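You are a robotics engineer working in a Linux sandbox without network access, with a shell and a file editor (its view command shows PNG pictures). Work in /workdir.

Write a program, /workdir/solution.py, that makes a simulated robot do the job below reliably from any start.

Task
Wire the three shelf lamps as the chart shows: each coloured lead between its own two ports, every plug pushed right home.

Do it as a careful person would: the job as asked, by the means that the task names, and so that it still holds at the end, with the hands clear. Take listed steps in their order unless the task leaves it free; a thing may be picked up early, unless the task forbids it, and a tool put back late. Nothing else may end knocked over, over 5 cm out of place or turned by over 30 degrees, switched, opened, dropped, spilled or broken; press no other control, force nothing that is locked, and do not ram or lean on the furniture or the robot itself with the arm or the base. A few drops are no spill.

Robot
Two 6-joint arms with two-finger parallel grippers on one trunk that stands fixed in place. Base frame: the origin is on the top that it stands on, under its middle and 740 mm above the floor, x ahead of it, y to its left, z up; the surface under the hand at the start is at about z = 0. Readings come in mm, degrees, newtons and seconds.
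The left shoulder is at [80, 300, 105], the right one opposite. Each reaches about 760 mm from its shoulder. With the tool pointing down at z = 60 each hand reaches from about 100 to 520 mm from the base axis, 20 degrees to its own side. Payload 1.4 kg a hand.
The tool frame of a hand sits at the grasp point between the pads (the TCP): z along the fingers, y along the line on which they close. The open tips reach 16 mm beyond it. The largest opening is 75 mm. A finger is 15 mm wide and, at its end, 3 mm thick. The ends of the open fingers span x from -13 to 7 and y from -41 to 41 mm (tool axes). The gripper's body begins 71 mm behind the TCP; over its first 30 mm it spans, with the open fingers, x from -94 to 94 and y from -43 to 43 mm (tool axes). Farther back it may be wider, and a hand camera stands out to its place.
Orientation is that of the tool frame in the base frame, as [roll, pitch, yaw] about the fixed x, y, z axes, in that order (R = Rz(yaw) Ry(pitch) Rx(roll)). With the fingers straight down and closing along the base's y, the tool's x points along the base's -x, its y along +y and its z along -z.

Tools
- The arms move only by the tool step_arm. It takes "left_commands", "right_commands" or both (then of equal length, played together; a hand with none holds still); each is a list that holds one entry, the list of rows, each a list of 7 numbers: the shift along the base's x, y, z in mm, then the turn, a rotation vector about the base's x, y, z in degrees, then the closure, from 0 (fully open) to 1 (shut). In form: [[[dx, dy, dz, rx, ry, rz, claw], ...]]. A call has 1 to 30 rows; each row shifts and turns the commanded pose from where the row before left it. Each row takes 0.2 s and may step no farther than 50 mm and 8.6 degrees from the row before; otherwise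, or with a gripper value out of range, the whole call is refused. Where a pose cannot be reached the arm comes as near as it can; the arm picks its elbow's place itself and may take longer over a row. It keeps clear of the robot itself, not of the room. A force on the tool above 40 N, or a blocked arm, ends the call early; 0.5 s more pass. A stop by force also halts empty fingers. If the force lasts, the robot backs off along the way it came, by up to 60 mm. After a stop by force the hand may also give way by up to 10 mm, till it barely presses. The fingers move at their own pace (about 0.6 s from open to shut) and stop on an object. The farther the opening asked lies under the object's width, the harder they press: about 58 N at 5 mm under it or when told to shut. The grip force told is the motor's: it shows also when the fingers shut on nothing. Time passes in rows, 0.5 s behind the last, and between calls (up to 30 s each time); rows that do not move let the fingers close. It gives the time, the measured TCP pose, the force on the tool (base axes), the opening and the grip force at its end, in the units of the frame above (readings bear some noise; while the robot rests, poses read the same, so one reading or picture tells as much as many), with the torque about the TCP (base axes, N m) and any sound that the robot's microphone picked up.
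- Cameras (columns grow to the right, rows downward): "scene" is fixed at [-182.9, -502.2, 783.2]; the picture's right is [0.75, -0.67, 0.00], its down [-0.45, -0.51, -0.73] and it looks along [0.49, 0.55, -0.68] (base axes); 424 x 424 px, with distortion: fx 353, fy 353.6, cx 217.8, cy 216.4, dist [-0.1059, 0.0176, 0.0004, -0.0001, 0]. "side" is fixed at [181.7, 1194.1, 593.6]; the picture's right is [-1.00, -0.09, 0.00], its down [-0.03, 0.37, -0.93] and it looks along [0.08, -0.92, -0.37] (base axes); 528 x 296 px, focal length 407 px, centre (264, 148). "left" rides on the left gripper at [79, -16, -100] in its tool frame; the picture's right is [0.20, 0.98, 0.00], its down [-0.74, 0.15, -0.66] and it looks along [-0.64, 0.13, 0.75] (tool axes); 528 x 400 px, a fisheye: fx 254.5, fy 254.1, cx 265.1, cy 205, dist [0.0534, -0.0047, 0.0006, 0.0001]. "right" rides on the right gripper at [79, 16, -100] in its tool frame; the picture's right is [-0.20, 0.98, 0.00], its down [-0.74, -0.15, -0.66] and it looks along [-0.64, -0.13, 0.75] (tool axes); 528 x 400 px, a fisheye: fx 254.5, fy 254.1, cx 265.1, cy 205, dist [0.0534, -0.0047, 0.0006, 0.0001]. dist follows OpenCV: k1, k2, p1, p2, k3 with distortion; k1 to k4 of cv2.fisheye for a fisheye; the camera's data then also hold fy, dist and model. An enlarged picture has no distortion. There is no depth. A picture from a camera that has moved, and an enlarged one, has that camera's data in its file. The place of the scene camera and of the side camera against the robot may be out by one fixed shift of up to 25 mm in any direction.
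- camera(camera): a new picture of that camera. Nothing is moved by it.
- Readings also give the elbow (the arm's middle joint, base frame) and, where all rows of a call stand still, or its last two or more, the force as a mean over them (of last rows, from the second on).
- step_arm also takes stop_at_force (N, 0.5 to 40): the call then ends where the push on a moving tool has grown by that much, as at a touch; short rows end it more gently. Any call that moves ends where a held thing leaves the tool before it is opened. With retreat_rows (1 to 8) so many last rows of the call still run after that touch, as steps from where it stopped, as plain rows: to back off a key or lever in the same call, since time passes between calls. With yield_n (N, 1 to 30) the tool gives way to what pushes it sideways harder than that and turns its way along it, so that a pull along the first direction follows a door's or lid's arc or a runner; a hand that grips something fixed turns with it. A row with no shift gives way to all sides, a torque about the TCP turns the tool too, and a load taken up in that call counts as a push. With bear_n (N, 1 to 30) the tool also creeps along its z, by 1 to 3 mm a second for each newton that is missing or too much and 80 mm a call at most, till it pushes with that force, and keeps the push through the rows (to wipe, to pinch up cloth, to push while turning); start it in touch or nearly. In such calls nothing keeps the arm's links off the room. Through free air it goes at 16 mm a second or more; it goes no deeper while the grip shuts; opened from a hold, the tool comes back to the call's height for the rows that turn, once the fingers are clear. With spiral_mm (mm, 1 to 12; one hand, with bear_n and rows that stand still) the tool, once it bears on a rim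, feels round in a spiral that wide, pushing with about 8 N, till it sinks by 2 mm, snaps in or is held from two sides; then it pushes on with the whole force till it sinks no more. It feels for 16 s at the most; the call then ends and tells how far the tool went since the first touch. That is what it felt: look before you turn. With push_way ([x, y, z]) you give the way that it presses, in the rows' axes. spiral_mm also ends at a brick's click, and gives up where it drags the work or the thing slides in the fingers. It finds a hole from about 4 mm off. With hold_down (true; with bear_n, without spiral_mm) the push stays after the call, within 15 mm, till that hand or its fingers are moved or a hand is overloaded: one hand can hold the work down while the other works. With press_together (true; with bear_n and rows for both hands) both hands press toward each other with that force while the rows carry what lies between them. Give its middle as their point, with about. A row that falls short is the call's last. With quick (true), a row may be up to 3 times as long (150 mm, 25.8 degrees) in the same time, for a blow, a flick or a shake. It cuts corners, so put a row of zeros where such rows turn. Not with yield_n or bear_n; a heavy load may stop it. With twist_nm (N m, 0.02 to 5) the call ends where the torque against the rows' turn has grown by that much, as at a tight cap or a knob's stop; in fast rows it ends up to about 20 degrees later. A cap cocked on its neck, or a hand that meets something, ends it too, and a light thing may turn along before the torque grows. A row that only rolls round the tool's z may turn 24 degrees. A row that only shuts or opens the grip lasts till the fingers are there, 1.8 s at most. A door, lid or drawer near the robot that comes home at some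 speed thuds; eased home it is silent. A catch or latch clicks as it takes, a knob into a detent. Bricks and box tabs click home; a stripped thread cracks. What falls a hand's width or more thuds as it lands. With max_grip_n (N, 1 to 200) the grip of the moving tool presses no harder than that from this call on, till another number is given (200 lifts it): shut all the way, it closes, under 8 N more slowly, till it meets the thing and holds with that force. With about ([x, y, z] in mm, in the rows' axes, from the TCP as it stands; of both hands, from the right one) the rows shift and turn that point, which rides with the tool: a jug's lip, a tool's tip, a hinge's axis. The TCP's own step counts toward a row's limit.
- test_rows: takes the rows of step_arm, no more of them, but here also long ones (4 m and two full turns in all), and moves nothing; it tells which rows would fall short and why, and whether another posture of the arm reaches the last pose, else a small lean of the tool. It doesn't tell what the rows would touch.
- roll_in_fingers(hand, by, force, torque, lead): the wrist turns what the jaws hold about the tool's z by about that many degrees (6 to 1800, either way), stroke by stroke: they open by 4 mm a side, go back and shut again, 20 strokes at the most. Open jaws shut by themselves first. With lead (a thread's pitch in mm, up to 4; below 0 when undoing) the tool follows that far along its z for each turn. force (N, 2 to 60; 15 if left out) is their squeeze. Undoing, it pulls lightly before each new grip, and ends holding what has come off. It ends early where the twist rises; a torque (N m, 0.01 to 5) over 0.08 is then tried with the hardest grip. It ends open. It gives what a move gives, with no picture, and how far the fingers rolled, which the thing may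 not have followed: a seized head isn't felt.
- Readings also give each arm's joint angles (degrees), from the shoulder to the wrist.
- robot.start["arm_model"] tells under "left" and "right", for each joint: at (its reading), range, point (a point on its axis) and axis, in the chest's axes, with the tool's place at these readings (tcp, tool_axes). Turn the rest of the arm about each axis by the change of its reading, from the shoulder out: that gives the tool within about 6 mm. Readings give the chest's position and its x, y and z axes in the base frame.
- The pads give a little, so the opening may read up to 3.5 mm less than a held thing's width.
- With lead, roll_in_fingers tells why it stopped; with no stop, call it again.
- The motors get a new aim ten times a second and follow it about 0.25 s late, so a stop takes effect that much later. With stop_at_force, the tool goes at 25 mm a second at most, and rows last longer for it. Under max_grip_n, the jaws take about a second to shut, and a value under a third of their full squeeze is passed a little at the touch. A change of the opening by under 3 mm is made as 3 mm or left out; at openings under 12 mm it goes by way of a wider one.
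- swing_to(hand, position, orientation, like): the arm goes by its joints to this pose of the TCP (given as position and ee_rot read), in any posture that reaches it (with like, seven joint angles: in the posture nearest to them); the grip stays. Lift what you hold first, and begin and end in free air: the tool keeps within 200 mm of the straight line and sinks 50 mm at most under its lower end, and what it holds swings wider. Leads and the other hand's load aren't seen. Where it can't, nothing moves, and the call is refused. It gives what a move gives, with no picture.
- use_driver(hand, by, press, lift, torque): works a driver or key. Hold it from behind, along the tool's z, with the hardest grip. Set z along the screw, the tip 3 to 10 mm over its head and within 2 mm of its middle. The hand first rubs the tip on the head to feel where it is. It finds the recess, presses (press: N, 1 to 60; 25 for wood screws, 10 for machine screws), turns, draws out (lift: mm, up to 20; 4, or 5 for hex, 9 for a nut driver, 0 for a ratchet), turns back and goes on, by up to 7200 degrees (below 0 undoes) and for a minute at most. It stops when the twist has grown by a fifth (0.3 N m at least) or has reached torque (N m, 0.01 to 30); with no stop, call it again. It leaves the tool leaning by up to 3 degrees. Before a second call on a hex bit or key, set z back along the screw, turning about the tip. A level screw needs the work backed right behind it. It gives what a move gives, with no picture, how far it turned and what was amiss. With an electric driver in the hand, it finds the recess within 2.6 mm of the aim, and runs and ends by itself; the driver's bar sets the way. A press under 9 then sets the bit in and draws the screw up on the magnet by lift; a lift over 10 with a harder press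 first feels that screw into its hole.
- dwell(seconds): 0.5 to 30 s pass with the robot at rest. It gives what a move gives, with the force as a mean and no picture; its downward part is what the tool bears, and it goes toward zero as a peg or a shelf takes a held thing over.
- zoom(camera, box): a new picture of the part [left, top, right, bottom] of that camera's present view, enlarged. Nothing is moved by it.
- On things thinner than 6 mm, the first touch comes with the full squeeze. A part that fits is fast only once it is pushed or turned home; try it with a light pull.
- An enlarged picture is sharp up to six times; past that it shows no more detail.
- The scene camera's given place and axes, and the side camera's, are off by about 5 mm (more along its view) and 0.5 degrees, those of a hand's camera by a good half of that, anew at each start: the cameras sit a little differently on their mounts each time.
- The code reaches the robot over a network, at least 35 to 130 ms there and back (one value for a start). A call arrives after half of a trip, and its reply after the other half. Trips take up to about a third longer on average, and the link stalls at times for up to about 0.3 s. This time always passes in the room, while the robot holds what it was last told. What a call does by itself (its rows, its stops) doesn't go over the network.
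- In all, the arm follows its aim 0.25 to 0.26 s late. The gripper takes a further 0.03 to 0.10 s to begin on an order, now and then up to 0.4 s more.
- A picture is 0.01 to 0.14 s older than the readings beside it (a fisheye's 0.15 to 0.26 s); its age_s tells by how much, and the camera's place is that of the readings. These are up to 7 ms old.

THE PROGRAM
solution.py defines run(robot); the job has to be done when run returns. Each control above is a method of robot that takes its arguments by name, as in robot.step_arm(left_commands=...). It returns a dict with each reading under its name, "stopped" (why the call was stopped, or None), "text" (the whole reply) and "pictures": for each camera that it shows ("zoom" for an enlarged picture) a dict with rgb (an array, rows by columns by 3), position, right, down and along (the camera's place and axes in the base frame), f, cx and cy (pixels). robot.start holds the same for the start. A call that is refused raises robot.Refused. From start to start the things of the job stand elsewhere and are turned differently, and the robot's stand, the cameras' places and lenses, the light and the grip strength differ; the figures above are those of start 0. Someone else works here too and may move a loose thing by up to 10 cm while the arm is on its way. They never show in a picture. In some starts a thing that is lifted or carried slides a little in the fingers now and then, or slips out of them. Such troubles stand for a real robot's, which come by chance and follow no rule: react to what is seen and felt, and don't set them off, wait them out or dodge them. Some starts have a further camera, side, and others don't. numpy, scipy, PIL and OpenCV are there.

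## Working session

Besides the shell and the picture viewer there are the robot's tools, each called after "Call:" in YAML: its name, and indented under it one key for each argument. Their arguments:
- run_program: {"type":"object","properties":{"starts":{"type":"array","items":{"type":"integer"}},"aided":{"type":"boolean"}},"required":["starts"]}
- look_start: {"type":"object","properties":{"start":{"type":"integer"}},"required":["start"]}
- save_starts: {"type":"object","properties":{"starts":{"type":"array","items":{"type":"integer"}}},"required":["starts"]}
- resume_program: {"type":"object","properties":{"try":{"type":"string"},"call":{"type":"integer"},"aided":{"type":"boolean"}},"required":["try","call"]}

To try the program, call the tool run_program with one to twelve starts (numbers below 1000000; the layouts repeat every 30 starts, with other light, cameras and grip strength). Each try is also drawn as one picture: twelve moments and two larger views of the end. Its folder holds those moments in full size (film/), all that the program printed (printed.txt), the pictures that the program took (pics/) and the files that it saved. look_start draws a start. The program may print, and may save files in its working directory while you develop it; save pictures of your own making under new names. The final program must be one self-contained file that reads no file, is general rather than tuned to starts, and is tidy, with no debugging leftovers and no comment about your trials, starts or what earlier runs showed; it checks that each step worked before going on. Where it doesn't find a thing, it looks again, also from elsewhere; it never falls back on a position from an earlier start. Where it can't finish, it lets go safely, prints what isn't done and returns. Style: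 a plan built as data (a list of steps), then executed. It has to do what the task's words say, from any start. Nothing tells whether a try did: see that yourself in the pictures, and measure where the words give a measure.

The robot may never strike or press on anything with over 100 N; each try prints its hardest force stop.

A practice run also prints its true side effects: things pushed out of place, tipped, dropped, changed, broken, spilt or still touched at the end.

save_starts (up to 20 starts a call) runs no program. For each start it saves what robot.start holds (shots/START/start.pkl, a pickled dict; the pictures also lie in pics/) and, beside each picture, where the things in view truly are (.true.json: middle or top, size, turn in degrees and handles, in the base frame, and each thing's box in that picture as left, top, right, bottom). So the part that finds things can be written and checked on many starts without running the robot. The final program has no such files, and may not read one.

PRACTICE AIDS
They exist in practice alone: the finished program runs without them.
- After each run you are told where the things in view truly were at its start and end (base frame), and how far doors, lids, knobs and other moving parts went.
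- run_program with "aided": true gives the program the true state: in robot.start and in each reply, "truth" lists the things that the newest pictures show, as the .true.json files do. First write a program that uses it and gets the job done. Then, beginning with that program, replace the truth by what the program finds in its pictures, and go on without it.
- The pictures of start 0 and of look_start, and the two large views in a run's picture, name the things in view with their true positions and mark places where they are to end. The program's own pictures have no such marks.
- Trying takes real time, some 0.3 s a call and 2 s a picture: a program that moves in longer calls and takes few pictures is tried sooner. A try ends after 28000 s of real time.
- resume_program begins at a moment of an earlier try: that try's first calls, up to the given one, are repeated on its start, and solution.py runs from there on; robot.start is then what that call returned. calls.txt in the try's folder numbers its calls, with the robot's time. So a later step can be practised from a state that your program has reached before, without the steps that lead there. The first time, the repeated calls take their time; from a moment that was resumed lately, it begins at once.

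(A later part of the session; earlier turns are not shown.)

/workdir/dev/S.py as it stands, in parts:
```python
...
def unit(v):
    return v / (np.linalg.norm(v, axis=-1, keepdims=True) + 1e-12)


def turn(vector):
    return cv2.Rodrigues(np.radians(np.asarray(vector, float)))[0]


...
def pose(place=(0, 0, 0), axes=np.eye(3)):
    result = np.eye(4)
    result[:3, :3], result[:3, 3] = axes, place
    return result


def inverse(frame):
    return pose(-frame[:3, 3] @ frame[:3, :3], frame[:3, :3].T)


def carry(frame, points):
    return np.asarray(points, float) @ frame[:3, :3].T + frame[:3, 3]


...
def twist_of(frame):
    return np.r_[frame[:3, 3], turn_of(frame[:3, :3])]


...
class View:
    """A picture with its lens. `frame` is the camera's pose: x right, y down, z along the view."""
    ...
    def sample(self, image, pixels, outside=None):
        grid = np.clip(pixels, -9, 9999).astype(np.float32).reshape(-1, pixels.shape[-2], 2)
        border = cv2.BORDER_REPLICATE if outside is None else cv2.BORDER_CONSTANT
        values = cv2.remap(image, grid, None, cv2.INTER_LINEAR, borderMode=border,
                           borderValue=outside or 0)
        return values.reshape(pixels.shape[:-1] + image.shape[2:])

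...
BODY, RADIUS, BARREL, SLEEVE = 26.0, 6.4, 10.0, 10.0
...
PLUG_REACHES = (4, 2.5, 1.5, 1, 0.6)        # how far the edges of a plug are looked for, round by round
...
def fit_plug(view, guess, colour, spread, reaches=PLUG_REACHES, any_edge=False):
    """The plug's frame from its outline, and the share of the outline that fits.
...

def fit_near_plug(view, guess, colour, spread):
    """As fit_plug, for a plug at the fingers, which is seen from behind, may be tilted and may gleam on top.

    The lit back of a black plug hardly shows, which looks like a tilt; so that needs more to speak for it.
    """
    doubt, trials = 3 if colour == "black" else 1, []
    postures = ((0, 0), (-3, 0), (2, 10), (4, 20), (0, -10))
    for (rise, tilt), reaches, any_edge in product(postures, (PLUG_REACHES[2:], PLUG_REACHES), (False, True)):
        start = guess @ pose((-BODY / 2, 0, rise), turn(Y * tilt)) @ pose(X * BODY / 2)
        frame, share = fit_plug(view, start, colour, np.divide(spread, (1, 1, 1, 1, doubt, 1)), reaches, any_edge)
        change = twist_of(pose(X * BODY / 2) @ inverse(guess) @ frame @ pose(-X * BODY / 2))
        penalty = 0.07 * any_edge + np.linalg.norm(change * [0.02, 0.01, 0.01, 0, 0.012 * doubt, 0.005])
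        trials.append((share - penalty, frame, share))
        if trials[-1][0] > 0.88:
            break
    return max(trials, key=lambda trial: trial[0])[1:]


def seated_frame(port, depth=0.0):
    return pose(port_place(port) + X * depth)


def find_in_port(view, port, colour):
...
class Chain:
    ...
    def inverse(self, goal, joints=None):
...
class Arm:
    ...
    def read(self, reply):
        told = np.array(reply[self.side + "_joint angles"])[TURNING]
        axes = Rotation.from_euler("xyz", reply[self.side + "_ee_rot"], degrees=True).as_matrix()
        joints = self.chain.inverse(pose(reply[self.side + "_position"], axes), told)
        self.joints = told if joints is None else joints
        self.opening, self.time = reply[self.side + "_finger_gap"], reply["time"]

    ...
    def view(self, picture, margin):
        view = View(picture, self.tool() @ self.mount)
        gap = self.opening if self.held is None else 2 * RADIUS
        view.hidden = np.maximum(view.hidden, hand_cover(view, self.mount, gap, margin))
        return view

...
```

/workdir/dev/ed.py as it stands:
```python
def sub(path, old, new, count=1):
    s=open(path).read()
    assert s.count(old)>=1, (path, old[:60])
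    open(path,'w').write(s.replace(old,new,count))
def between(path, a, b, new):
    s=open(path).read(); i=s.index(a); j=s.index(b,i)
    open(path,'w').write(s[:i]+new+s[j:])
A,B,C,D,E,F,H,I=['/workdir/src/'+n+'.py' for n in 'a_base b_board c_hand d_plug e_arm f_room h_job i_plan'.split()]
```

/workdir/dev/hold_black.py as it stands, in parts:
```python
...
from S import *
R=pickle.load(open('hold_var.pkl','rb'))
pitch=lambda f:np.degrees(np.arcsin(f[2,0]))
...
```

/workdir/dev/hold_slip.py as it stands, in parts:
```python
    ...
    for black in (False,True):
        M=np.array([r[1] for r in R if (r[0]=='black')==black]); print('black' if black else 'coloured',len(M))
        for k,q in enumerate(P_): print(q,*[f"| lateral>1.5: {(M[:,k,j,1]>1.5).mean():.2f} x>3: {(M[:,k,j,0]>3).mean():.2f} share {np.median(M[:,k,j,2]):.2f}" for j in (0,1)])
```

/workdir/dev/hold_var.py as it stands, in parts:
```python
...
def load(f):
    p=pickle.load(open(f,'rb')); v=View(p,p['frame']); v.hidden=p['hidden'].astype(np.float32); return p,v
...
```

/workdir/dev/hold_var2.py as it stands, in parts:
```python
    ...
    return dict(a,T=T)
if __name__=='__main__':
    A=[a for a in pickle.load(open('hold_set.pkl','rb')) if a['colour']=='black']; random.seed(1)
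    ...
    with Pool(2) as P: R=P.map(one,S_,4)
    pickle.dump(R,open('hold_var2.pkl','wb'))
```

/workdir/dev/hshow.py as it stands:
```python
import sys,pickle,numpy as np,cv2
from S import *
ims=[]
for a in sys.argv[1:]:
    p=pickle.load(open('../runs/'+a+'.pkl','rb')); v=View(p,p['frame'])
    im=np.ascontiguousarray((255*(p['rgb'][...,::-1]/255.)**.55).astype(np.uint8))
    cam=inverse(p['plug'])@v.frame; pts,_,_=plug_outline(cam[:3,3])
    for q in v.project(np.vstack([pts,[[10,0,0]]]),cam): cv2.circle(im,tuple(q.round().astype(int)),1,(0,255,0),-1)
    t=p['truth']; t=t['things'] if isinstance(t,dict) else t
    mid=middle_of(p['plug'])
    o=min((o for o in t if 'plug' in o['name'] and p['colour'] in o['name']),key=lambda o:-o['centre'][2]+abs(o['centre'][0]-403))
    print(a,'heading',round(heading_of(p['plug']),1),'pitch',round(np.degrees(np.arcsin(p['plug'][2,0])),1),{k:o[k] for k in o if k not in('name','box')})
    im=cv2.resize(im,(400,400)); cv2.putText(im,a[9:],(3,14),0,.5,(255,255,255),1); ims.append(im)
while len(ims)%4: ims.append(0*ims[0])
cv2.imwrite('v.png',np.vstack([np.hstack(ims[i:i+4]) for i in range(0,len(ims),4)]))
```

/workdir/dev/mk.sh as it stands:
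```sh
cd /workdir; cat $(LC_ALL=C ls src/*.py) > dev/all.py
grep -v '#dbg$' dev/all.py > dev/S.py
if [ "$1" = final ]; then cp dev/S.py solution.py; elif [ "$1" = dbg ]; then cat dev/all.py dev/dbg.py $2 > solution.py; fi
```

View /workdir/dev/v.png

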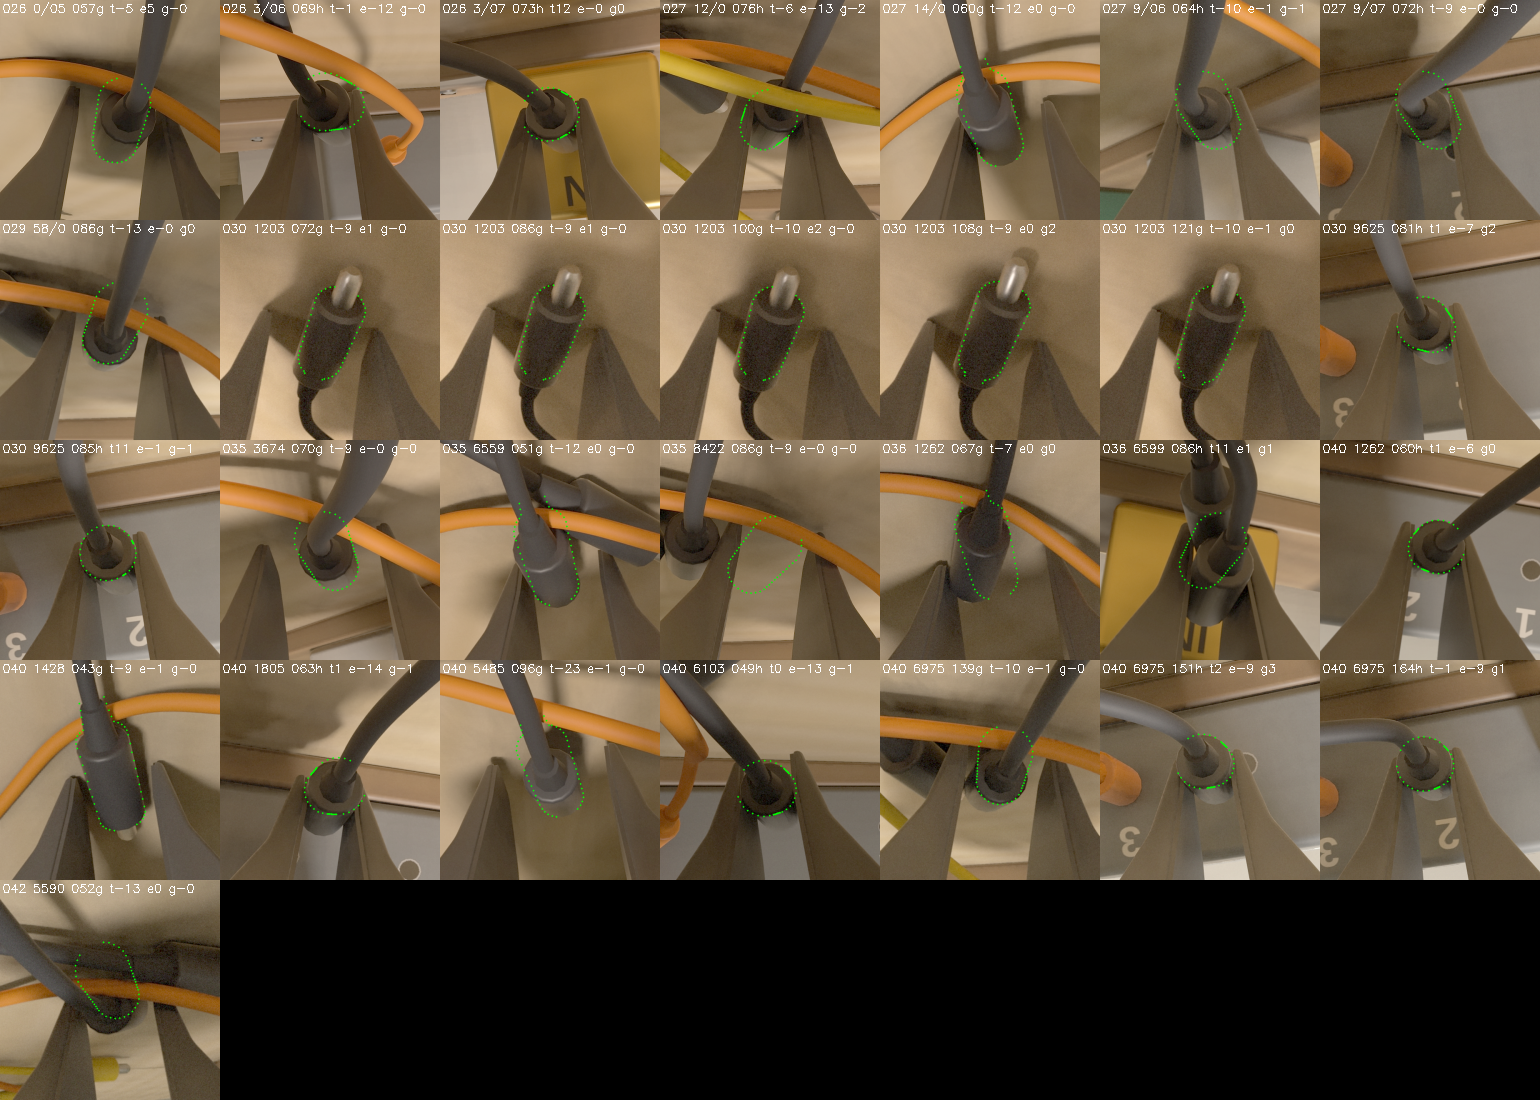

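```bash
cd /workdir/dev; while ! grep -q real hv2.log; do sleep 10; done; cat hv2.log; cat > hold_pick2.py <<'EOF'
import pickle,numpy as np
from S import *
R=pickle.load(open('hold_var2.pkl','rb'))
pitch=lambda f:np.degrees(np.arcsin(f[2,0]))
def pick(a,V,angpen=0,ang=12):
    best=None
    for t in a['T']:
        k=(t['anyw'],t['doubt'])
        if k not in V: continue
        pen,d=V[k]
        s=t['share']-np.linalg.norm(t['change']*[.02,.01,.01,0,.012*d,.005])-pen-angpen*(t['ang']<ang)
        if best is None or s>best[0]: best=(s,t)
        if s>.88: break
    return best[1]['frame'] if best[1]['share']>.55 else a['guess']
def rep(name,V,**k):
    out=[]
    for odd in (True,False):
        B=[a for a in R if a['odd']==odd and '1203' not in a['f']]
        F=[pick(a,V,**k) for a in B]
        e=np.array([pitch(f)-a['pitch'] for f,a in zip(F,B)]); g=np.array([pitch(a['guess'])-a['pitch'] for a in B])
        tip=np.array([carry(f,X*10)[2]-(a['mid'][2]+23*np.sin(np.radians(a['pitch']))) for f,a in zip(F,B)])
        out.append(f"n={len(B)} >3:{(abs(e)>3).sum()} >5:{(abs(e)>5).sum()} >8:{(abs(e)>8).sum()} spoilt:{((abs(g)<5)&(abs(e)>8)).sum()} mended:{((abs(g)>8)&(abs(e)<5)).sum()} |e| {np.median(abs(e)):.2f} tip>2:{(abs(tip+.3)>2).sum()}")
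    print(f"{name:26s}",' | '.join(out))
if __name__=='__main__':
  rep('v10',{(0,3):(0,3)})
  rep('v11',{(0,3):(0,3),(.7,3):(.07,3)})
  for fd in (3,1):
    for d in (1,1.5,2):
        rep(f'any fd{fd} d{d}',{(.7,fd):(0,d)})
        for pen in (0,.07): rep(f'own3+any fd{fd} d{d} p{pen}',{(0,3):(0,3),(.7,fd):(pen,d)})
  rep('both fd1 d1',{(0,1):(0,1),(.7,1):(.07,1)})
  for ap in (.15,.3):
    rep(f'both fd1 d1 ang{ap}',{(0,1):(0,1),(.7,1):(.07,1)},angpen=ap)
    rep(f'own3+any1 d1 ang{ap}',{(0,3):(0,3),(.7,1):(0,1)},angpen=ap)
    rep(f'own3+any3 d1 ang{ap}',{(0,3):(0,3),(.7,3):(0,1)},angpen=ap)
EOF
python hold_pick2.py
```

```text
87 571

real	6m35.440s
user	12m43.547s
sys	0m6.735s
v10                        n=61 >3:53 >5:46 >8:33 spoilt:1 mended:3 |e| 8.72 tip>2:35 | n=290 >3:3 >5:0 >8:0 spoilt:0 mended:0 |e| 0.49 tip>2:12
v11                        n=61 >3:53 >5:46 >8:33 spoilt:0 mended:2 |e| 8.56 tip>2:36 | n=290 >3:2 >5:0 >8:0 spoilt:0 mended:0 |e| 0.41 tip>2:8
any fd3 d1                 n=61 >3:37 >5:35 >8:28 spoilt:4 mended:18 |e| 6.45 tip>2:28 | n=290 >3:10 >5:7 >8:4 spoilt:4 mended:0 |e| 0.40 tip>2:9
own3+any fd3 d1 p0         n=61 >3:38 >5:34 >8:27 spoilt:4 mended:18 |e| 6.08 tip>2:27 | n=290 >3:8 >5:6 >8:4 spoilt:4 mended:0 |e| 0.39 tip>2:10
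own3+any fd3 d1 p0.07      n=61 >3:38 >5:32 >8:25 spoilt:3 mended:18 |e| 6.01 tip>2:27 | n=290 >3:7 >5:5 >8:4 spoilt:4 mended:0 |e| 0.43 tip>2:10
any fd3 d1.5               n=61 >3:38 >5:34 >8:27 spoilt:1 mended:16 |e| 6.08 tip>2:29 | n=290 >3:6 >5:4 >8:2 spoilt:2 mended:0 |e| 0.40 tip>2:8
own3+any fd3 d1.5 p0       n=61 >3:38 >5:33 >8:26 spoilt:1 mended:16 |e| 6.04 tip>2:28 | n=290 >3:4 >5:3 >8:2 spoilt:2 mended:0 |e| 0.39 tip>2:9
own3+any fd3 d1.5 p0.07    n=61 >3:41 >5:35 >8:25 spoilt:1 mended:13 |e| 6.21 tip>2:29 | n=290 >3:3 >5:2 >8:2 spoilt:2 mended:0 |e| 0.43 tip>2:9
any fd3 d2                 n=61 >3:45 >5:41 >8:29 spoilt:1 mended:10 |e| 7.81 tip>2:33 | n=290 >3:6 >5:3 >8:1 spoilt:1 mended:0 |e| 0.40 tip>2:8
own3+any fd3 d2 p0         n=61 >3:45 >5:40 >8:28 spoilt:1 mended:10 |e| 7.71 tip>2:32 | n=290 >3:4 >5:2 >8:1 spoilt:1 mended:0 |e| 0.40 tip>2:9
own3+any fd3 d2 p0.07      n=61 >3:46 >5:40 >8:27 spoilt:1 mended:9 |e| 7.71 tip>2:32 | n=290 >3:3 >5:1 >8:1 spoilt:1 mended:0 |e| 0.43 tip>2:9
any fd1 d1                 n=61 >3:30 >5:26 >8:20 spoilt:4 mended:24 |e| 2.65 tip>2:29 | n=290 >3:11 >5:6 >8:3 spoilt:3 mended:0 |e| 0.49 tip>2:12
own3+any fd1 d1 p0         n=61 >3:31 >5:26 >8:19 spoilt:4 mended:24 |e| 3.40 tip>2:29 | n=290 >3:8 >5:6 >8:3 spoilt:3 mended:0 |e| 0.44 tip>2:12
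own3+any fd1 d1 p0.07      n=61 >3:34 >5:27 >8:20 spoilt:4 mended:23 |e| 4.42 tip>2:29 | n=290 >3:10 >5:6 >8:3 spoilt:3 mended:0 |e| 0.44 tip>2:12
any fd1 d1.5               n=61 >3:37 >5:33 >8:27 spoilt:3 mended:16 |e| 6.35 tip>2:36 | n=290 >3:9 >5:4 >8:2 spoilt:2 mended:0 |e| 0.48 tip>2:13
own3+any fd1 d1.5 p0       n=61 >3:38 >5:33 >8:26 spoilt:3 mended:16 |e| 6.35 tip>2:35 | n=290 >3:6 >5:4 >8:2 spoilt:2 mended:0 |e| 0.43 tip>2:13
own3+any fd1 d1.5 p0.07    n=61 >3:41 >5:34 >8:26 spoilt:3 mended:15 |e| 7.31 tip>2:36 | n=290 >3:4 >5:2 >8:1 spoilt:1 mended:0 |e| 0.43 tip>2:12
any fd1 d2                 n=61 >3:41 >5:35 >8:28 spoilt:1 mended:11 |e| 7.83 tip>2:38 | n=290 >3:8 >5:2 >8:1 spoilt:1 mended:0 |e| 0.47 tip>2:12
own3+any fd1 d2 p0         n=61 >3:44 >5:35 >8:27 spoilt:1 mended:11 |e| 7.80 tip>2:37 | n=290 >3:5 >5:2 >8:1 spoilt:1 mended:0 |e| 0.43 tip>2:12
own3+any fd1 d2 p0.07      n=61 >3:46 >5:38 >8:27 spoilt:1 mended:8 |e| 7.80 tip>2:37 | n=290 >3:4 >5:2 >8:1 spoilt:1 mended:0 |e| 0.43 tip>2:12
both fd1 d1                n=61 >3:29 >5:23 >8:19 spoilt:5 mended:26 |e| 2.13 tip>2:28 | n=290 >3:14 >5:9 >8:6 spoilt:6 mended:0 |e| 0.49 tip>2:13
both fd1 d1 ang0.15        n=61 >3:33 >5:27 >8:21 spoilt:4 mended:22 |e| 4.08 tip>2:31 | n=290 >3:9 >5:4 >8:3 spoilt:3 mended:0 |e| 0.49 tip>2:13
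own3+any1 d1 ang0.15       n=61 >3:32 >5:26 >8:20 spoilt:1 mended:20 |e| 3.75 tip>2:31 | n=290 >3:6 >5:3 >8:1 spoilt:1 mended:0 |e| 0.43 tip>2:14
own3+any3 d1 ang0.15       n=61 >3:35 >5:30 >8:24 spoilt:1 mended:19 |e| 5.00 tip>2:26 | n=290 >3:5 >5:3 >8:1 spoilt:1 mended:0 |e| 0.39 tip>2:9
both fd1 d1 ang0.3         n=61 >3:33 >5:26 >8:20 spoilt:1 mended:20 |e| 4.05 tip>2:31 | n=290 >3:7 >5:2 >8:1 spoilt:1 mended:0 |e| 0.48 tip>2:12
own3+any1 d1 ang0.3        n=61 >3:34 >5:28 >8:22 spoilt:1 mended:18 |e| 4.82 tip>2:32 | n=290 >3:4 >5:2 >8:0 spoilt:0 mended:0 |e| 0.43 tip>2:13
own3+any3 d1 ang0.3        n=61 >3:39 >5:34 >8:28 spoilt:0 mended:13 |e| 6.45 tip>2:30 | n=290 >3:5 >5:3 >8:2 spoilt:2 mended:0 |e| 0.39 tip>2:8
```

```bash
cd /workdir/dev; cat > hold_pick3.py <<'EOF'
import pickle,numpy as np
from S import *
import hold_pick2 as H
pitch=H.pitch
R2=H.R
R1=[a for a in pickle.load(open('hold_var.pkl','rb')) if a['colour']!='black']
for a in R1:
    for t in a['T']: t['doubt']=1
print('angles (normal, k=0):',np.percentile([a['T'][0]['ang'] for a in R1+R2 if not a['odd']],[0,1,5,25,50,75,100]).round())
H.R=R1; print('coloured')
H.rep('v10',{(0,1):(0,1)}); H.rep('v11',{(0,1):(0,1),(.7,1):(.07,1)}); H.rep('p0',{(0,1):(0,1),(.7,1):(0,1)})
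for pen in (0,.04):
  for ang in (10,12,15):
    for ap in (.15,.25): H.rep(f'p{pen} ang{ang} {ap}',{(0,1):(0,1),(.7,1):(pen,1)},angpen=ap,ang=ang)
H.R=R2; print('black')
H.rep('v11',{(0,3):(0,3),(.7,3):(.07,3)})
for pen in (0,.04):
  for ang in (10,12,15):
    for ap in (.15,.25): H.rep(f'p{pen} ang{ang} {ap}',{(0,3):(0,3),(.7,3):(pen,1)},angpen=ap,ang=ang)
for ang in (10,12,15):
    for ap in (.15,.25): H.rep(f'd1 p.04 ang{ang} {ap}',{(0,3):(0,1),(.7,3):(.04,1)},angpen=ap,ang=ang)
EOF
python hold_pick3.py
```

```text
angles (normal, k=0): [ 10.  15.  17.  22.  23.  25. 149.]
coloured
v10                        n=115 >3:59 >5:56 >8:41 spoilt:11 mended:22 |e| 4.05 tip>2:46 | n=196 >3:1 >5:0 >8:0 spoilt:0 mended:0 |e| 0.59 tip>2:9
v11                        n=115 >3:42 >5:40 >8:35 spoilt:4 mended:23 |e| 1.70 tip>2:37 | n=196 >3:1 >5:0 >8:0 spoilt:0 mended:0 |e| 0.58 tip>2:9
p0                         n=115 >3:44 >5:40 >8:33 spoilt:3 mended:23 |e| 1.80 tip>2:37 | n=196 >3:1 >5:1 >8:0 spoilt:0 mended:0 |e| 0.57 tip>2:11
p0 ang10 0.15              n=115 >3:42 >5:38 >8:35 spoilt:2 mended:21 |e| 1.63 tip>2:36 | n=196 >3:1 >5:1 >8:0 spoilt:0 mended:0 |e| 0.57 tip>2:11
p0 ang10 0.25              n=115 >3:44 >5:40 >8:37 spoilt:2 mended:18 |e| 1.66 tip>2:35 | n=196 >3:1 >5:1 >8:0 spoilt:0 mended:0 |e| 0.57 tip>2:11
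p0 ang12 0.15              n=115 >3:43 >5:40 >8:36 spoilt:2 mended:20 |e| 1.66 tip>2:37 | n=196 >3:1 >5:1 >8:0 spoilt:0 mended:0 |e| 0.57 tip>2:11
p0 ang12 0.25              n=115 >3:45 >5:42 >8:38 spoilt:2 mended:17 |e| 1.70 tip>2:36 | n=196 >3:1 >5:1 >8:0 spoilt:0 mended:0 |e| 0.57 tip>2:11
p0 ang15 0.15              n=115 >3:50 >5:45 >8:36 spoilt:2 mended:19 |e| 2.24 tip>2:40 | n=196 >3:1 >5:1 >8:0 spoilt:0 mended:0 |e| 0.57 tip>2:11
p0 ang15 0.25              n=115 >3:54 >5:50 >8:40 spoilt:2 mended:15 |e| 2.73 tip>2:42 | n=196 >3:1 >5:1 >8:0 spoilt:0 mended:0 |e| 0.57 tip>2:11
p0.04 ang10 0.15           n=115 >3:45 >5:42 >8:39 spoilt:4 mended:19 |e| 1.66 tip>2:40 | n=196 >3:0 >5:0 >8:0 spoilt:0 mended:0 |e| 0.58 tip>2:10
p0.04 ang10 0.25           n=115 >3:46 >5:43 >8:40 spoilt:3 mended:16 |e| 1.66 tip>2:38 | n=196 >3:0 >5:0 >8:0 spoilt:0 mended:0 |e| 0.58 tip>2:10
p0.04 ang12 0.15           n=115 >3:46 >5:44 >8:40 spoilt:4 mended:18 |e| 1.70 tip>2:41 | n=196 >3:0 >5:0 >8:0 spoilt:0 mended:0 |e| 0.58 tip>2:10
p0.04 ang12 0.25           n=115 >3:47 >5:45 >8:41 spoilt:3 mended:15 |e| 1.70 tip>2:39 | n=196 >3:0 >5:0 >8:0 spoilt:0 mended:0 |e| 0.58 tip>2:10
p0.04 ang15 0.15           n=115 >3:53 >5:48 >8:40 spoilt:4 mended:18 |e| 2.59 tip>2:43 | n=196 >3:0 >5:0 >8:0 spoilt:0 mended:0 |e| 0.58 tip>2:10
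p0.04 ang15 0.25           n=115 >3:57 >5:53 >8:44 spoilt:3 mended:13 |e| 2.98 tip>2:44 | n=196 >3:0 >5:0 >8:0 spoilt:0 mended:0 |e| 0.58 tip>2:10
black
v11                        n=61 >3:53 >5:46 >8:33 spoilt:0 mended:2 |e| 8.56 tip>2:36 | n=290 >3:2 >5:0 >8:0 spoilt:0 mended:0 |e| 0.41 tip>2:8
p0 ang10 0.15              n=61 >3:35 >5:30 >8:23 spoilt:1 mended:20 |e| 5.00 tip>2:25 | n=290 >3:5 >5:3 >8:2 spoilt:2 mended:0 |e| 0.39 tip>2:8
p0 ang10 0.25              n=61 >3:35 >5:30 >8:23 spoilt:0 mended:18 |e| 5.00 tip>2:24 | n=290 >3:5 >5:3 >8:2 spoilt:2 mended:0 |e| 0.39 tip>2:8
p0 ang12 0.15              n=61 >3:35 >5:30 >8:24 spoilt:1 mended:19 |e| 5.00 tip>2:26 | n=290 >3:5 >5:3 >8:1 spoilt:1 mended:0 |e| 0.39 tip>2:9
p0 ang12 0.25              n=61 >3:37 >5:32 >8:26 spoilt:0 mended:15 |e| 6.01 tip>2:27 | n=290 >3:5 >5:3 >8:2 spoilt:2 mended:0 |e| 0.39 tip>2:8
p0 ang15 0.15              n=61 >3:41 >5:36 >8:28 spoilt:1 mended:14 |e| 6.46 tip>2:31 | n=290 >3:5 >5:3 >8:1 spoilt:1 mended:0 |e| 0.39 tip>2:10
p0 ang15 0.25              n=61 >3:44 >5:39 >8:30 spoilt:0 mended:10 |e| 7.82 tip>2:33 | n=290 >3:5 >5:2 >8:1 spoilt:1 mended:0 |e| 0.40 tip>2:9
p0.04 ang10 0.15           n=61 >3:34 >5:29 >8:23 spoilt:1 mended:20 |e| 4.84 tip>2:25 | n=290 >3:5 >5:3 >8:2 spoilt:2 mended:0 |e| 0.40 tip>2:8
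p0.04 ang10 0.25           n=61 >3:34 >5:29 >8:23 spoilt:0 mended:18 |e| 4.84 tip>2:24 | n=290 >3:5 >5:3 >8:2 spoilt:2 mended:0 |e| 0.40 tip>2:8
p0.04 ang12 0.15           n=61 >3:35 >5:30 >8:24 spoilt:1 mended:19 |e| 5.00 tip>2:26 | n=290 >3:5 >5:3 >8:1 spoilt:1 mended:0 |e| 0.40 tip>2:9
p0.04 ang12 0.25           n=61 >3:37 >5:32 >8:26 spoilt:0 mended:15 |e| 6.01 tip>2:27 | n=290 >3:5 >5:3 >8:2 spoilt:2 mended:0 |e| 0.40 tip>2:8
p0.04 ang15 0.15           n=61 >3:41 >5:36 >8:28 spoilt:1 mended:14 |e| 6.46 tip>2:31 | n=290 >3:5 >5:3 >8:1 spoilt:1 mended:0 |e| 0.40 tip>2:10
p0.04 ang15 0.25           n=61 >3:44 >5:39 >8:30 spoilt:0 mended:10 |e| 7.82 tip>2:33 | n=290 >3:5 >5:2 >8:1 spoilt:1 mended:0 |e| 0.40 tip>2:9
d1 p.04 ang10 0.15         n=61 >3:34 >5:28 >8:21 spoilt:1 mended:21 |e| 3.68 tip>2:25 | n=290 >3:5 >5:3 >8:3 spoilt:3 mended:0 |e| 0.42 tip>2:9
d1 p.04 ang10 0.25         n=61 >3:33 >5:27 >8:20 spoilt:0 mended:20 |e| 3.40 tip>2:24 | n=290 >3:5 >5:3 >8:3 spoilt:3 mended:0 |e| 0.42 tip>2:9
d1 p.04 ang12 0.15         n=61 >3:34 >5:28 >8:22 spoilt:1 mended:20 |e| 3.68 tip>2:26 | n=290 >3:4 >5:2 >8:1 spoilt:1 mended:0 |e| 0.41 tip>2:9
d1 p.04 ang12 0.25         n=61 >3:36 >5:30 >8:23 spoilt:0 mended:17 |e| 5.00 tip>2:28 | n=290 >3:4 >5:2 >8:2 spoilt:2 mended:0 |e| 0.41 tip>2:8
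d1 p.04 ang15 0.15         n=61 >3:42 >5:37 >8:28 spoilt:1 mended:14 |e| 6.56 tip>2:32 | n=290 >3:4 >5:2 >8:1 spoilt:1 mended:0 |e| 0.42 tip>2:10
d1 p.04 ang15 0.25         n=61 >3:44 >5:38 >8:29 spoilt:0 mended:11 |e| 7.81 tip>2:35 | n=290 >3:5 >5:1 >8:1 spoilt:1 mended:0 |e| 0.42 tip>2:8
```

```bash
cd /workdir/dev; cat > ed_end.py <<'EOF'
from ed import *
s=open(D).read()
a=s.index('def fit_near_plug'); b=s.index('def seated_frame')
new='''def fit_near_plug(view, guess, colour, spread):
    """As fit_plug, for a plug at the fingers, which is seen from behind, may be tilted and may gleam on top.

    The lit back of a black plug hardly shows, and its rear face alone looks like a plug seen end-on;
    so that needs more to speak for it.
    """
    black, trials = colour == "black", []
    postures = ((0, 0), (-3, 0), (2, 10), (4, 20), (0, -10))
    spread = np.divide(spread, (1, 1, 1, 1, 3 if black else 1, 1))
    for (rise, tilt), reaches, any_edge in product(postures, (PLUG_REACHES[2:], PLUG_REACHES), (False, True)):
        start = guess @ pose((-BODY / 2, 0, rise), turn(Y * tilt)) @ pose(X * BODY / 2)
        frame, share = fit_plug(view, start, colour, spread, reaches, any_edge)
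        change = twist_of(pose(X * BODY / 2) @ inverse(guess) @ frame @ pose(-X * BODY / 2))
        end_on = unit(carry(frame, -X * BODY) - view.frame[:3, 3]) @ frame[:3, 0] > 0.98
        doubt = 0.05 * any_edge + 0.17 * (black and end_on)
        trials.append((share - doubt - np.linalg.norm(change * [0.02, 0.01, 0.01, 0, 0.012, 0.005]), frame, share))
        if trials[-1][0] > 0.88:
            break
    return max(trials, key=lambda trial: trial[0])[1:]


'''
open(D,'w').write(s[:a]+new+s[b:])
EOF
python ed_end.py; cd ..; sh dev/mk.sh none; cd dev; cat > hold_cmp.py <<'EOF'
import pickle,numpy as np,time,random,sys,importlib.util
import S
from S import *
from hold_var import load,pitch
from multiprocessing import Pool
ns={}; exec(''.join(l for f in ('a_base','b_board','bb_chart','c_hand','d_plug') for l in open(f'../src_v11/{f}.py') if not l.rstrip().endswith('#dbg')),ns)
def meas(fn,v,p,kind):
    if kind=='g':
        f,s=fn(v,p['guess'],p['colour'],(1.5, 3, 1, 0.01, 2.5, 5)); return (f if s>.5 else p['guess']),s>.5
    for slide in (0,-6,6):
        f,s=fn(v,p['guess']@pose(X*slide),p['colour'],(2, 0.5, 2, 0.01, 3, 1.2))
        if s>(.7 if slide else .55): return f,True
    return p['guess'],False
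def one(a):
    p,v=load(a['f']); out=[]
    for fn in (ns['fit_near_plug'],fit_near_plug):
        f,ok=meas(fn,v,p,a['f'][-5])
        out+=[pitch(f)-a['pitch'],carry(f,X*10)[2]-(a['mid'][2]+23*np.sin(np.radians(a['pitch'])))+.3,ok]
    return out
if __name__=='__main__':
    A=[a for a in pickle.load(open('hold_set.pkl','rb')) if a['colour']=='black' and '1203' not in a['f']]
    with Pool(2) as P: M=np.array(P.map(one,A,4))
    pickle.dump((A,M),open('hold_cmp.pkl','wb'))
    for kind in 'gh':
      m=M[[a['f'][-5]==kind for a in A]]
      for n,k in (('v11',0),('new',3)): print(kind,n,len(m),'>5',(abs(m[:,k])>5).sum(),'>8',(abs(m[:,k])>8).sum(),'tip>2',(abs(m[:,k+1])>2).sum(),'tip>3',(abs(m[:,k+1])>3).sum(),'unsure',(m[:,k+2]==0).sum())
EOF
time python hold_cmp.py
```

```text
g v11 222 >5 14 >8 8 tip>2 14 tip>3 3 unsure 3
g new 222 >5 10 >8 5 tip>2 11 tip>3 3 unsure 1
h v11 391 >5 35 >8 26 tip>2 42 tip>3 26 unsure 5
h new 391 >5 28 >8 23 tip>2 35 tip>3 23 unsure 1
real	9m17.619s
user	16m19.818s
sys	1m51.572s
```

```bash
cd /workdir/dev; cat > hold_lev.py <<'EOF'
from hold_cmp import *
A=[a for a in pickle.load(open('hold_set.pkl','rb')) if a['f'][-5]=='h' and abs(pitch(a['guess'])-a['pitch'])>14]
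def two(a):
    p,v=load(a['f'])
    for slide in (0,-6,6):
        f,s=fit_near_plug(v,p['guess']@pose(X*slide),p['colour'],(2, 0.5, 2, 0.01, 3, 1.2))
        if s>(.7 if slide else .55): break
    return f"{a['f'][8:]} {a['colour']} true {a['pitch']:.0f} guess {pitch(a['guess']):.0f} est {pitch(f):.0f} share {s:.2f} slide {slide}"
with Pool(2) as P: print('\n'.join(P.map(two,A)))
EOF
OMP_NUM_THREADS=1 python hold_lev.py
```

```text
026_start4/130h.pkl orange true -15 guess 1 est -19 share 1.00 slide 0
028_start50/081h.pkl orange true 18 guess -0 est -2 share 0.97 slide 0
029_start58/087h.pkl black true -15 guess -1 est -14 share 0.89 slide 0
035_start841102/087h.pkl yellow true 7 guess -11 est -1 share 0.96 slide 0
036_start476102/017h.pkl orange true 18 guess -0 est -0 share 0.92 slide 0
036_start476102/019h.pkl orange true 21 guess -0 est -0 share 0.95 slide 0
040_start103372/095h.pkl yellow true 8 guess -17 est -12 share 0.92 slide 0
040_start180570/065h.pkl black true 15 guess -0 est -1 share 0.84 slide 0
040_start548589/097h.pkl black true -23 guess -1 est -21 share 1.00 slide 0
040_start697528/103h.pkl yellow true 17 guess 1 est 0 share 0.95 slide 0
040_start697528/105h.pkl yellow true 19 guess 2 est 2 share 0.95 slide 0
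040_start697528/107h.pkl yellow true 20 guess 2 est 2 share 0.92 slide 0
040_start815317/105h.pkl yellow true 16 guess 1 est 1 share 0.96 slide 0
040_start815317/107h.pkl yellow true 29 guess 0 est 3 share 0.85 slide 0
040_start815317/109h.pkl yellow true 65 guess 2 est 8 share 0.92 slide 0
040_start815317/144h.pkl yellow true 16 guess -0 est -3 share 0.95 slide 0
040_start815317/146h.pkl yellow true 19 guess -0 est -1 share 0.95 slide 0
040_start838772/137h.pkl yellow true 15 guess -1 est -0 share 1.00 slide 0
042_start559094/053h.pkl black true -14 guess 0 est -17 share 0.97 slide 0
042_start559094/055h.pkl black true -13 guess 1 est 3 share 0.81 slide 0
```

```bash
cd /workdir/dev; python hshow.py 040_start697528/103h 040_start697528/105h 040_start815317/105h 040_start815317/107h 040_start815317/109h 036_start476102/017h 028_start50/081h 040_start838772/137h | cut -c1-250; grep -n -B14 -A12 'pic 105h' ../runs/040_start815317/log.txt | cut -c1-200
```

```text
040_start697528/103h heading 0.6 pitch 0.4 {'centre': [403.0, -149.0, 39.0], 'size': [13.0, 13.0, 46.0], 'yaw': -88.0, 'tilt': 107, 'foot_top_z': [26.0, 53.0]}
040_start697528/105h heading -0.3 pitch 1.6 {'centre': [406.0, -152.0, 38.0], 'size': [13.0, 13.0, 46.0], 'yaw': -89.0, 'tilt': 109, 'foot_top_z': [24.0, 52.0]}
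040_start815317/105h heading 0.5 pitch 0.6 {'centre': [407.0, -18.0, 35.0], 'size': [13.0, 13.0, 46.0], 'yaw': -87.0, 'tilt': 106, 'foot_top_z': [22.0, 48.0]}
040_start815317/107h heading -2.7 pitch 3.4 {'centre': [404.0, -22.0, 25.0], 'size': [13.0, 13.0, 46.0], 'yaw': -91.0, 'tilt': 119, 'foot_top_z': [7.0, 43.0]}
040_start815317/109h heading -2.1 pitch 8.2 {'centre': [409.0, -16.0, 29.0], 'size': [13.0, 13.0, 46.0], 'yaw': -94.0, 'tilt': 155, 'foot_top_z': [5.0, 53.0]}
036_start476102/017h heading -1.3 pitch -0.2 {'centre': [398.0, -215.0, 42.0], 'size': [13.0, 13.0, 46.0], 'yaw': -87.0, 'tilt': 108, 'foot_top_z': [28.0, 55.0]}
028_start50/081h heading -1.7 pitch -1.9 {'centre': [399.0, -263.0, 39.0], 'size': [13.0, 13.0, 46.0], 'yaw': -90.0, 'tilt': 108, 'foot_top_z': [25.0, 53.0]}
040_start838772/137h heading -0.2 pitch 2.9 {'centre': [402.0, -101.0, 30.0], 'size': [13.0, 13.0, 46.0], 'yaw': -82.0, 'tilt': 105, 'foot_top_z': [16.0, 45.0]}
344-  543 c313   hover [-0.9 -1.4 -0.   0.   0.  -0.4] 0.95
345-  555 c317   down [ 1.3 -1.4 -0.5]
346-  556 c319     pic 100b
347-  567 c323   down [1.1 1.6 0.7]
348-  568 c325     pic 101b
349-  574 c328   down [-1.2 -0.8 -0.4]
350-  574 c329     pic 102g
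351-  574 c329   between [-0.9 -1.3  0.5 -0.  -0.7 -7.5] 0.81
352-  577 c330   shut 11.2
353-  577 c330   draw out [ -2.9 -14.7  -0. ]
354-  579 c333     pic 103h
355-  579 c333   hold [ 2.2  1.5 -0.1 -0.3 15.2 -3.5] 0.75 0
356-  588 c337   fix [-0.2 -1.2  1.6 -0.2  0.4 -0.1] 0.79 1
357-  588 c337     pic 104w
358:  588 c338     pic 105h
359-  588 c338   hold [ 2.  -0.4 -0.4  0.   0.5  0.3] 0.76 0
360-  592 c339   line [-0.6 -5.7  1. ]
361-  595 c340   line [-3.4 -2.8 -1.9]
362-  598 c341   line [-1.5  1.4  2.9]
363-  600 c342   line [-1.4  1.   1.1]
364-  603 c343   line [-2.6  0.7  0.7]
365-  606 c344   touch [-2.4 -2.9  0.2]
366-  608 c345     ~ r [-25.6 -46.   38.6] F [-26.9, -3.6, 0.3] 
367-  609 c346   pressed [ -1.8 -39.8  32. ] False 0 24
368-  614 c347     ~ r [-22.  -45.2  34.6] F [-20.2, 6.4, 3.0] 
369-  615 c348   pressed [  0.2 -39.2  26. ] False 5 25
370-  617 c350   fix [-1.  -0.6  1.1 -0.1 -0.1 -0.1] 0.78 1
```

View /workdir/dev/v.png

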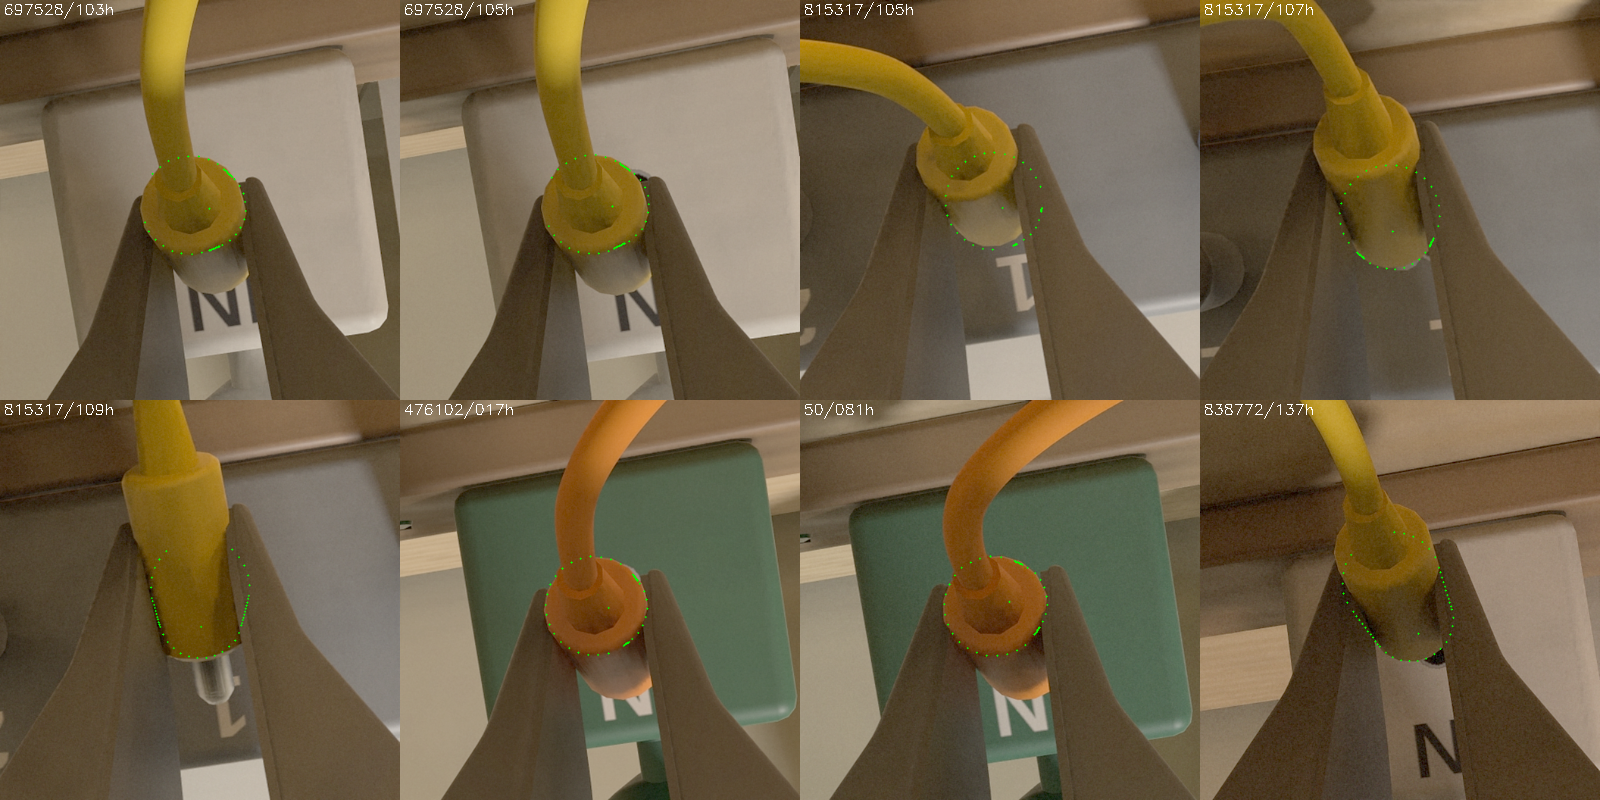

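```bash
cd /workdir; cp -r src src_v12; sh dev/mk.sh dbg; cd dev; cp S.py S12.py; cat > hold_slip2.py <<'EOF'
import pickle,numpy as np,random
from S12 import *
from multiprocessing import Pool
pitch=lambda f:np.degrees(np.arcsin(f[2,0]))
ns={}; exec(''.join(l for f in ('a_base','b_board','bb_chart','c_hand','d_plug') for l in open(f'../src_v10/{f}.py') if not l.rstrip().endswith('#dbg')),ns)
def meas(fn,v,guess,colour):
    for slide in (0,-6,6):
        f,s=fn(v,guess@pose(X*slide),colour,(2, 0.5, 2, 0.01, 3, 1.2))
        if s>(.7 if slide else .55): return f,s
    return guess,0
P_=[(4,0,0),(-4,0,0),(8,0,0),(-8,0,0),(0,3,0),(0,-3,0),(0,0,10),(0,0,-10),(0,0,18),(0,0,-18)]
def one(a):
    p=pickle.load(open(a['f'],'rb')); v=View(p,p['frame']); v.hidden=p['hidden'].astype(np.float32); good=p['plug']; out=[]
    for dx,dz,tilt in P_:
        guess=good@pose((-16+dx,0,dz),turn(Y*tilt))@pose(X*16); row=[]
        for fn in (ns['fit_near_plug'],fit_near_plug):
            f,s=meas(fn,v,guess,p['colour']); e=carry(inverse(good)@f,X*10)-X*10
            row.append((abs(e[0]),np.hypot(*e[1:]),s))
        out.append(row)
    return p['colour'],out
if __name__=='__main__':
    A=[a for a in pickle.load(open('hold_set.pkl','rb')) if a['f'][-5]=='h' and abs(pitch(a['est'])-a['pitch'])<2]; random.seed(2)
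    A=random.sample([a for a in A if a['colour']=='black'],25)+random.sample([a for a in A if a['colour']!='black'],40)
    R=[one(a) for a in A]
    for black in (False,True):
        M=np.array([r[1] for r in R if (r[0]=='black')==black]); print('black' if black else 'coloured',len(M))
        for k,q in enumerate(P_): print(q,*[f"| lateral>1.5: {(M[:,k,j,1]>1.5).mean():.2f} x>3: {(M[:,k,j,0]>3).mean():.2f} unsure {(M[:,k,j,2]==0).mean():.2f}" for j in (0,1)])
EOF
OMP_NUM_THREADS=1 OPENBLAS_NUM_THREADS=1 nohup nice python hold_slip2.py > hs2.log 2>&1 &
```

```text
(no output)
```

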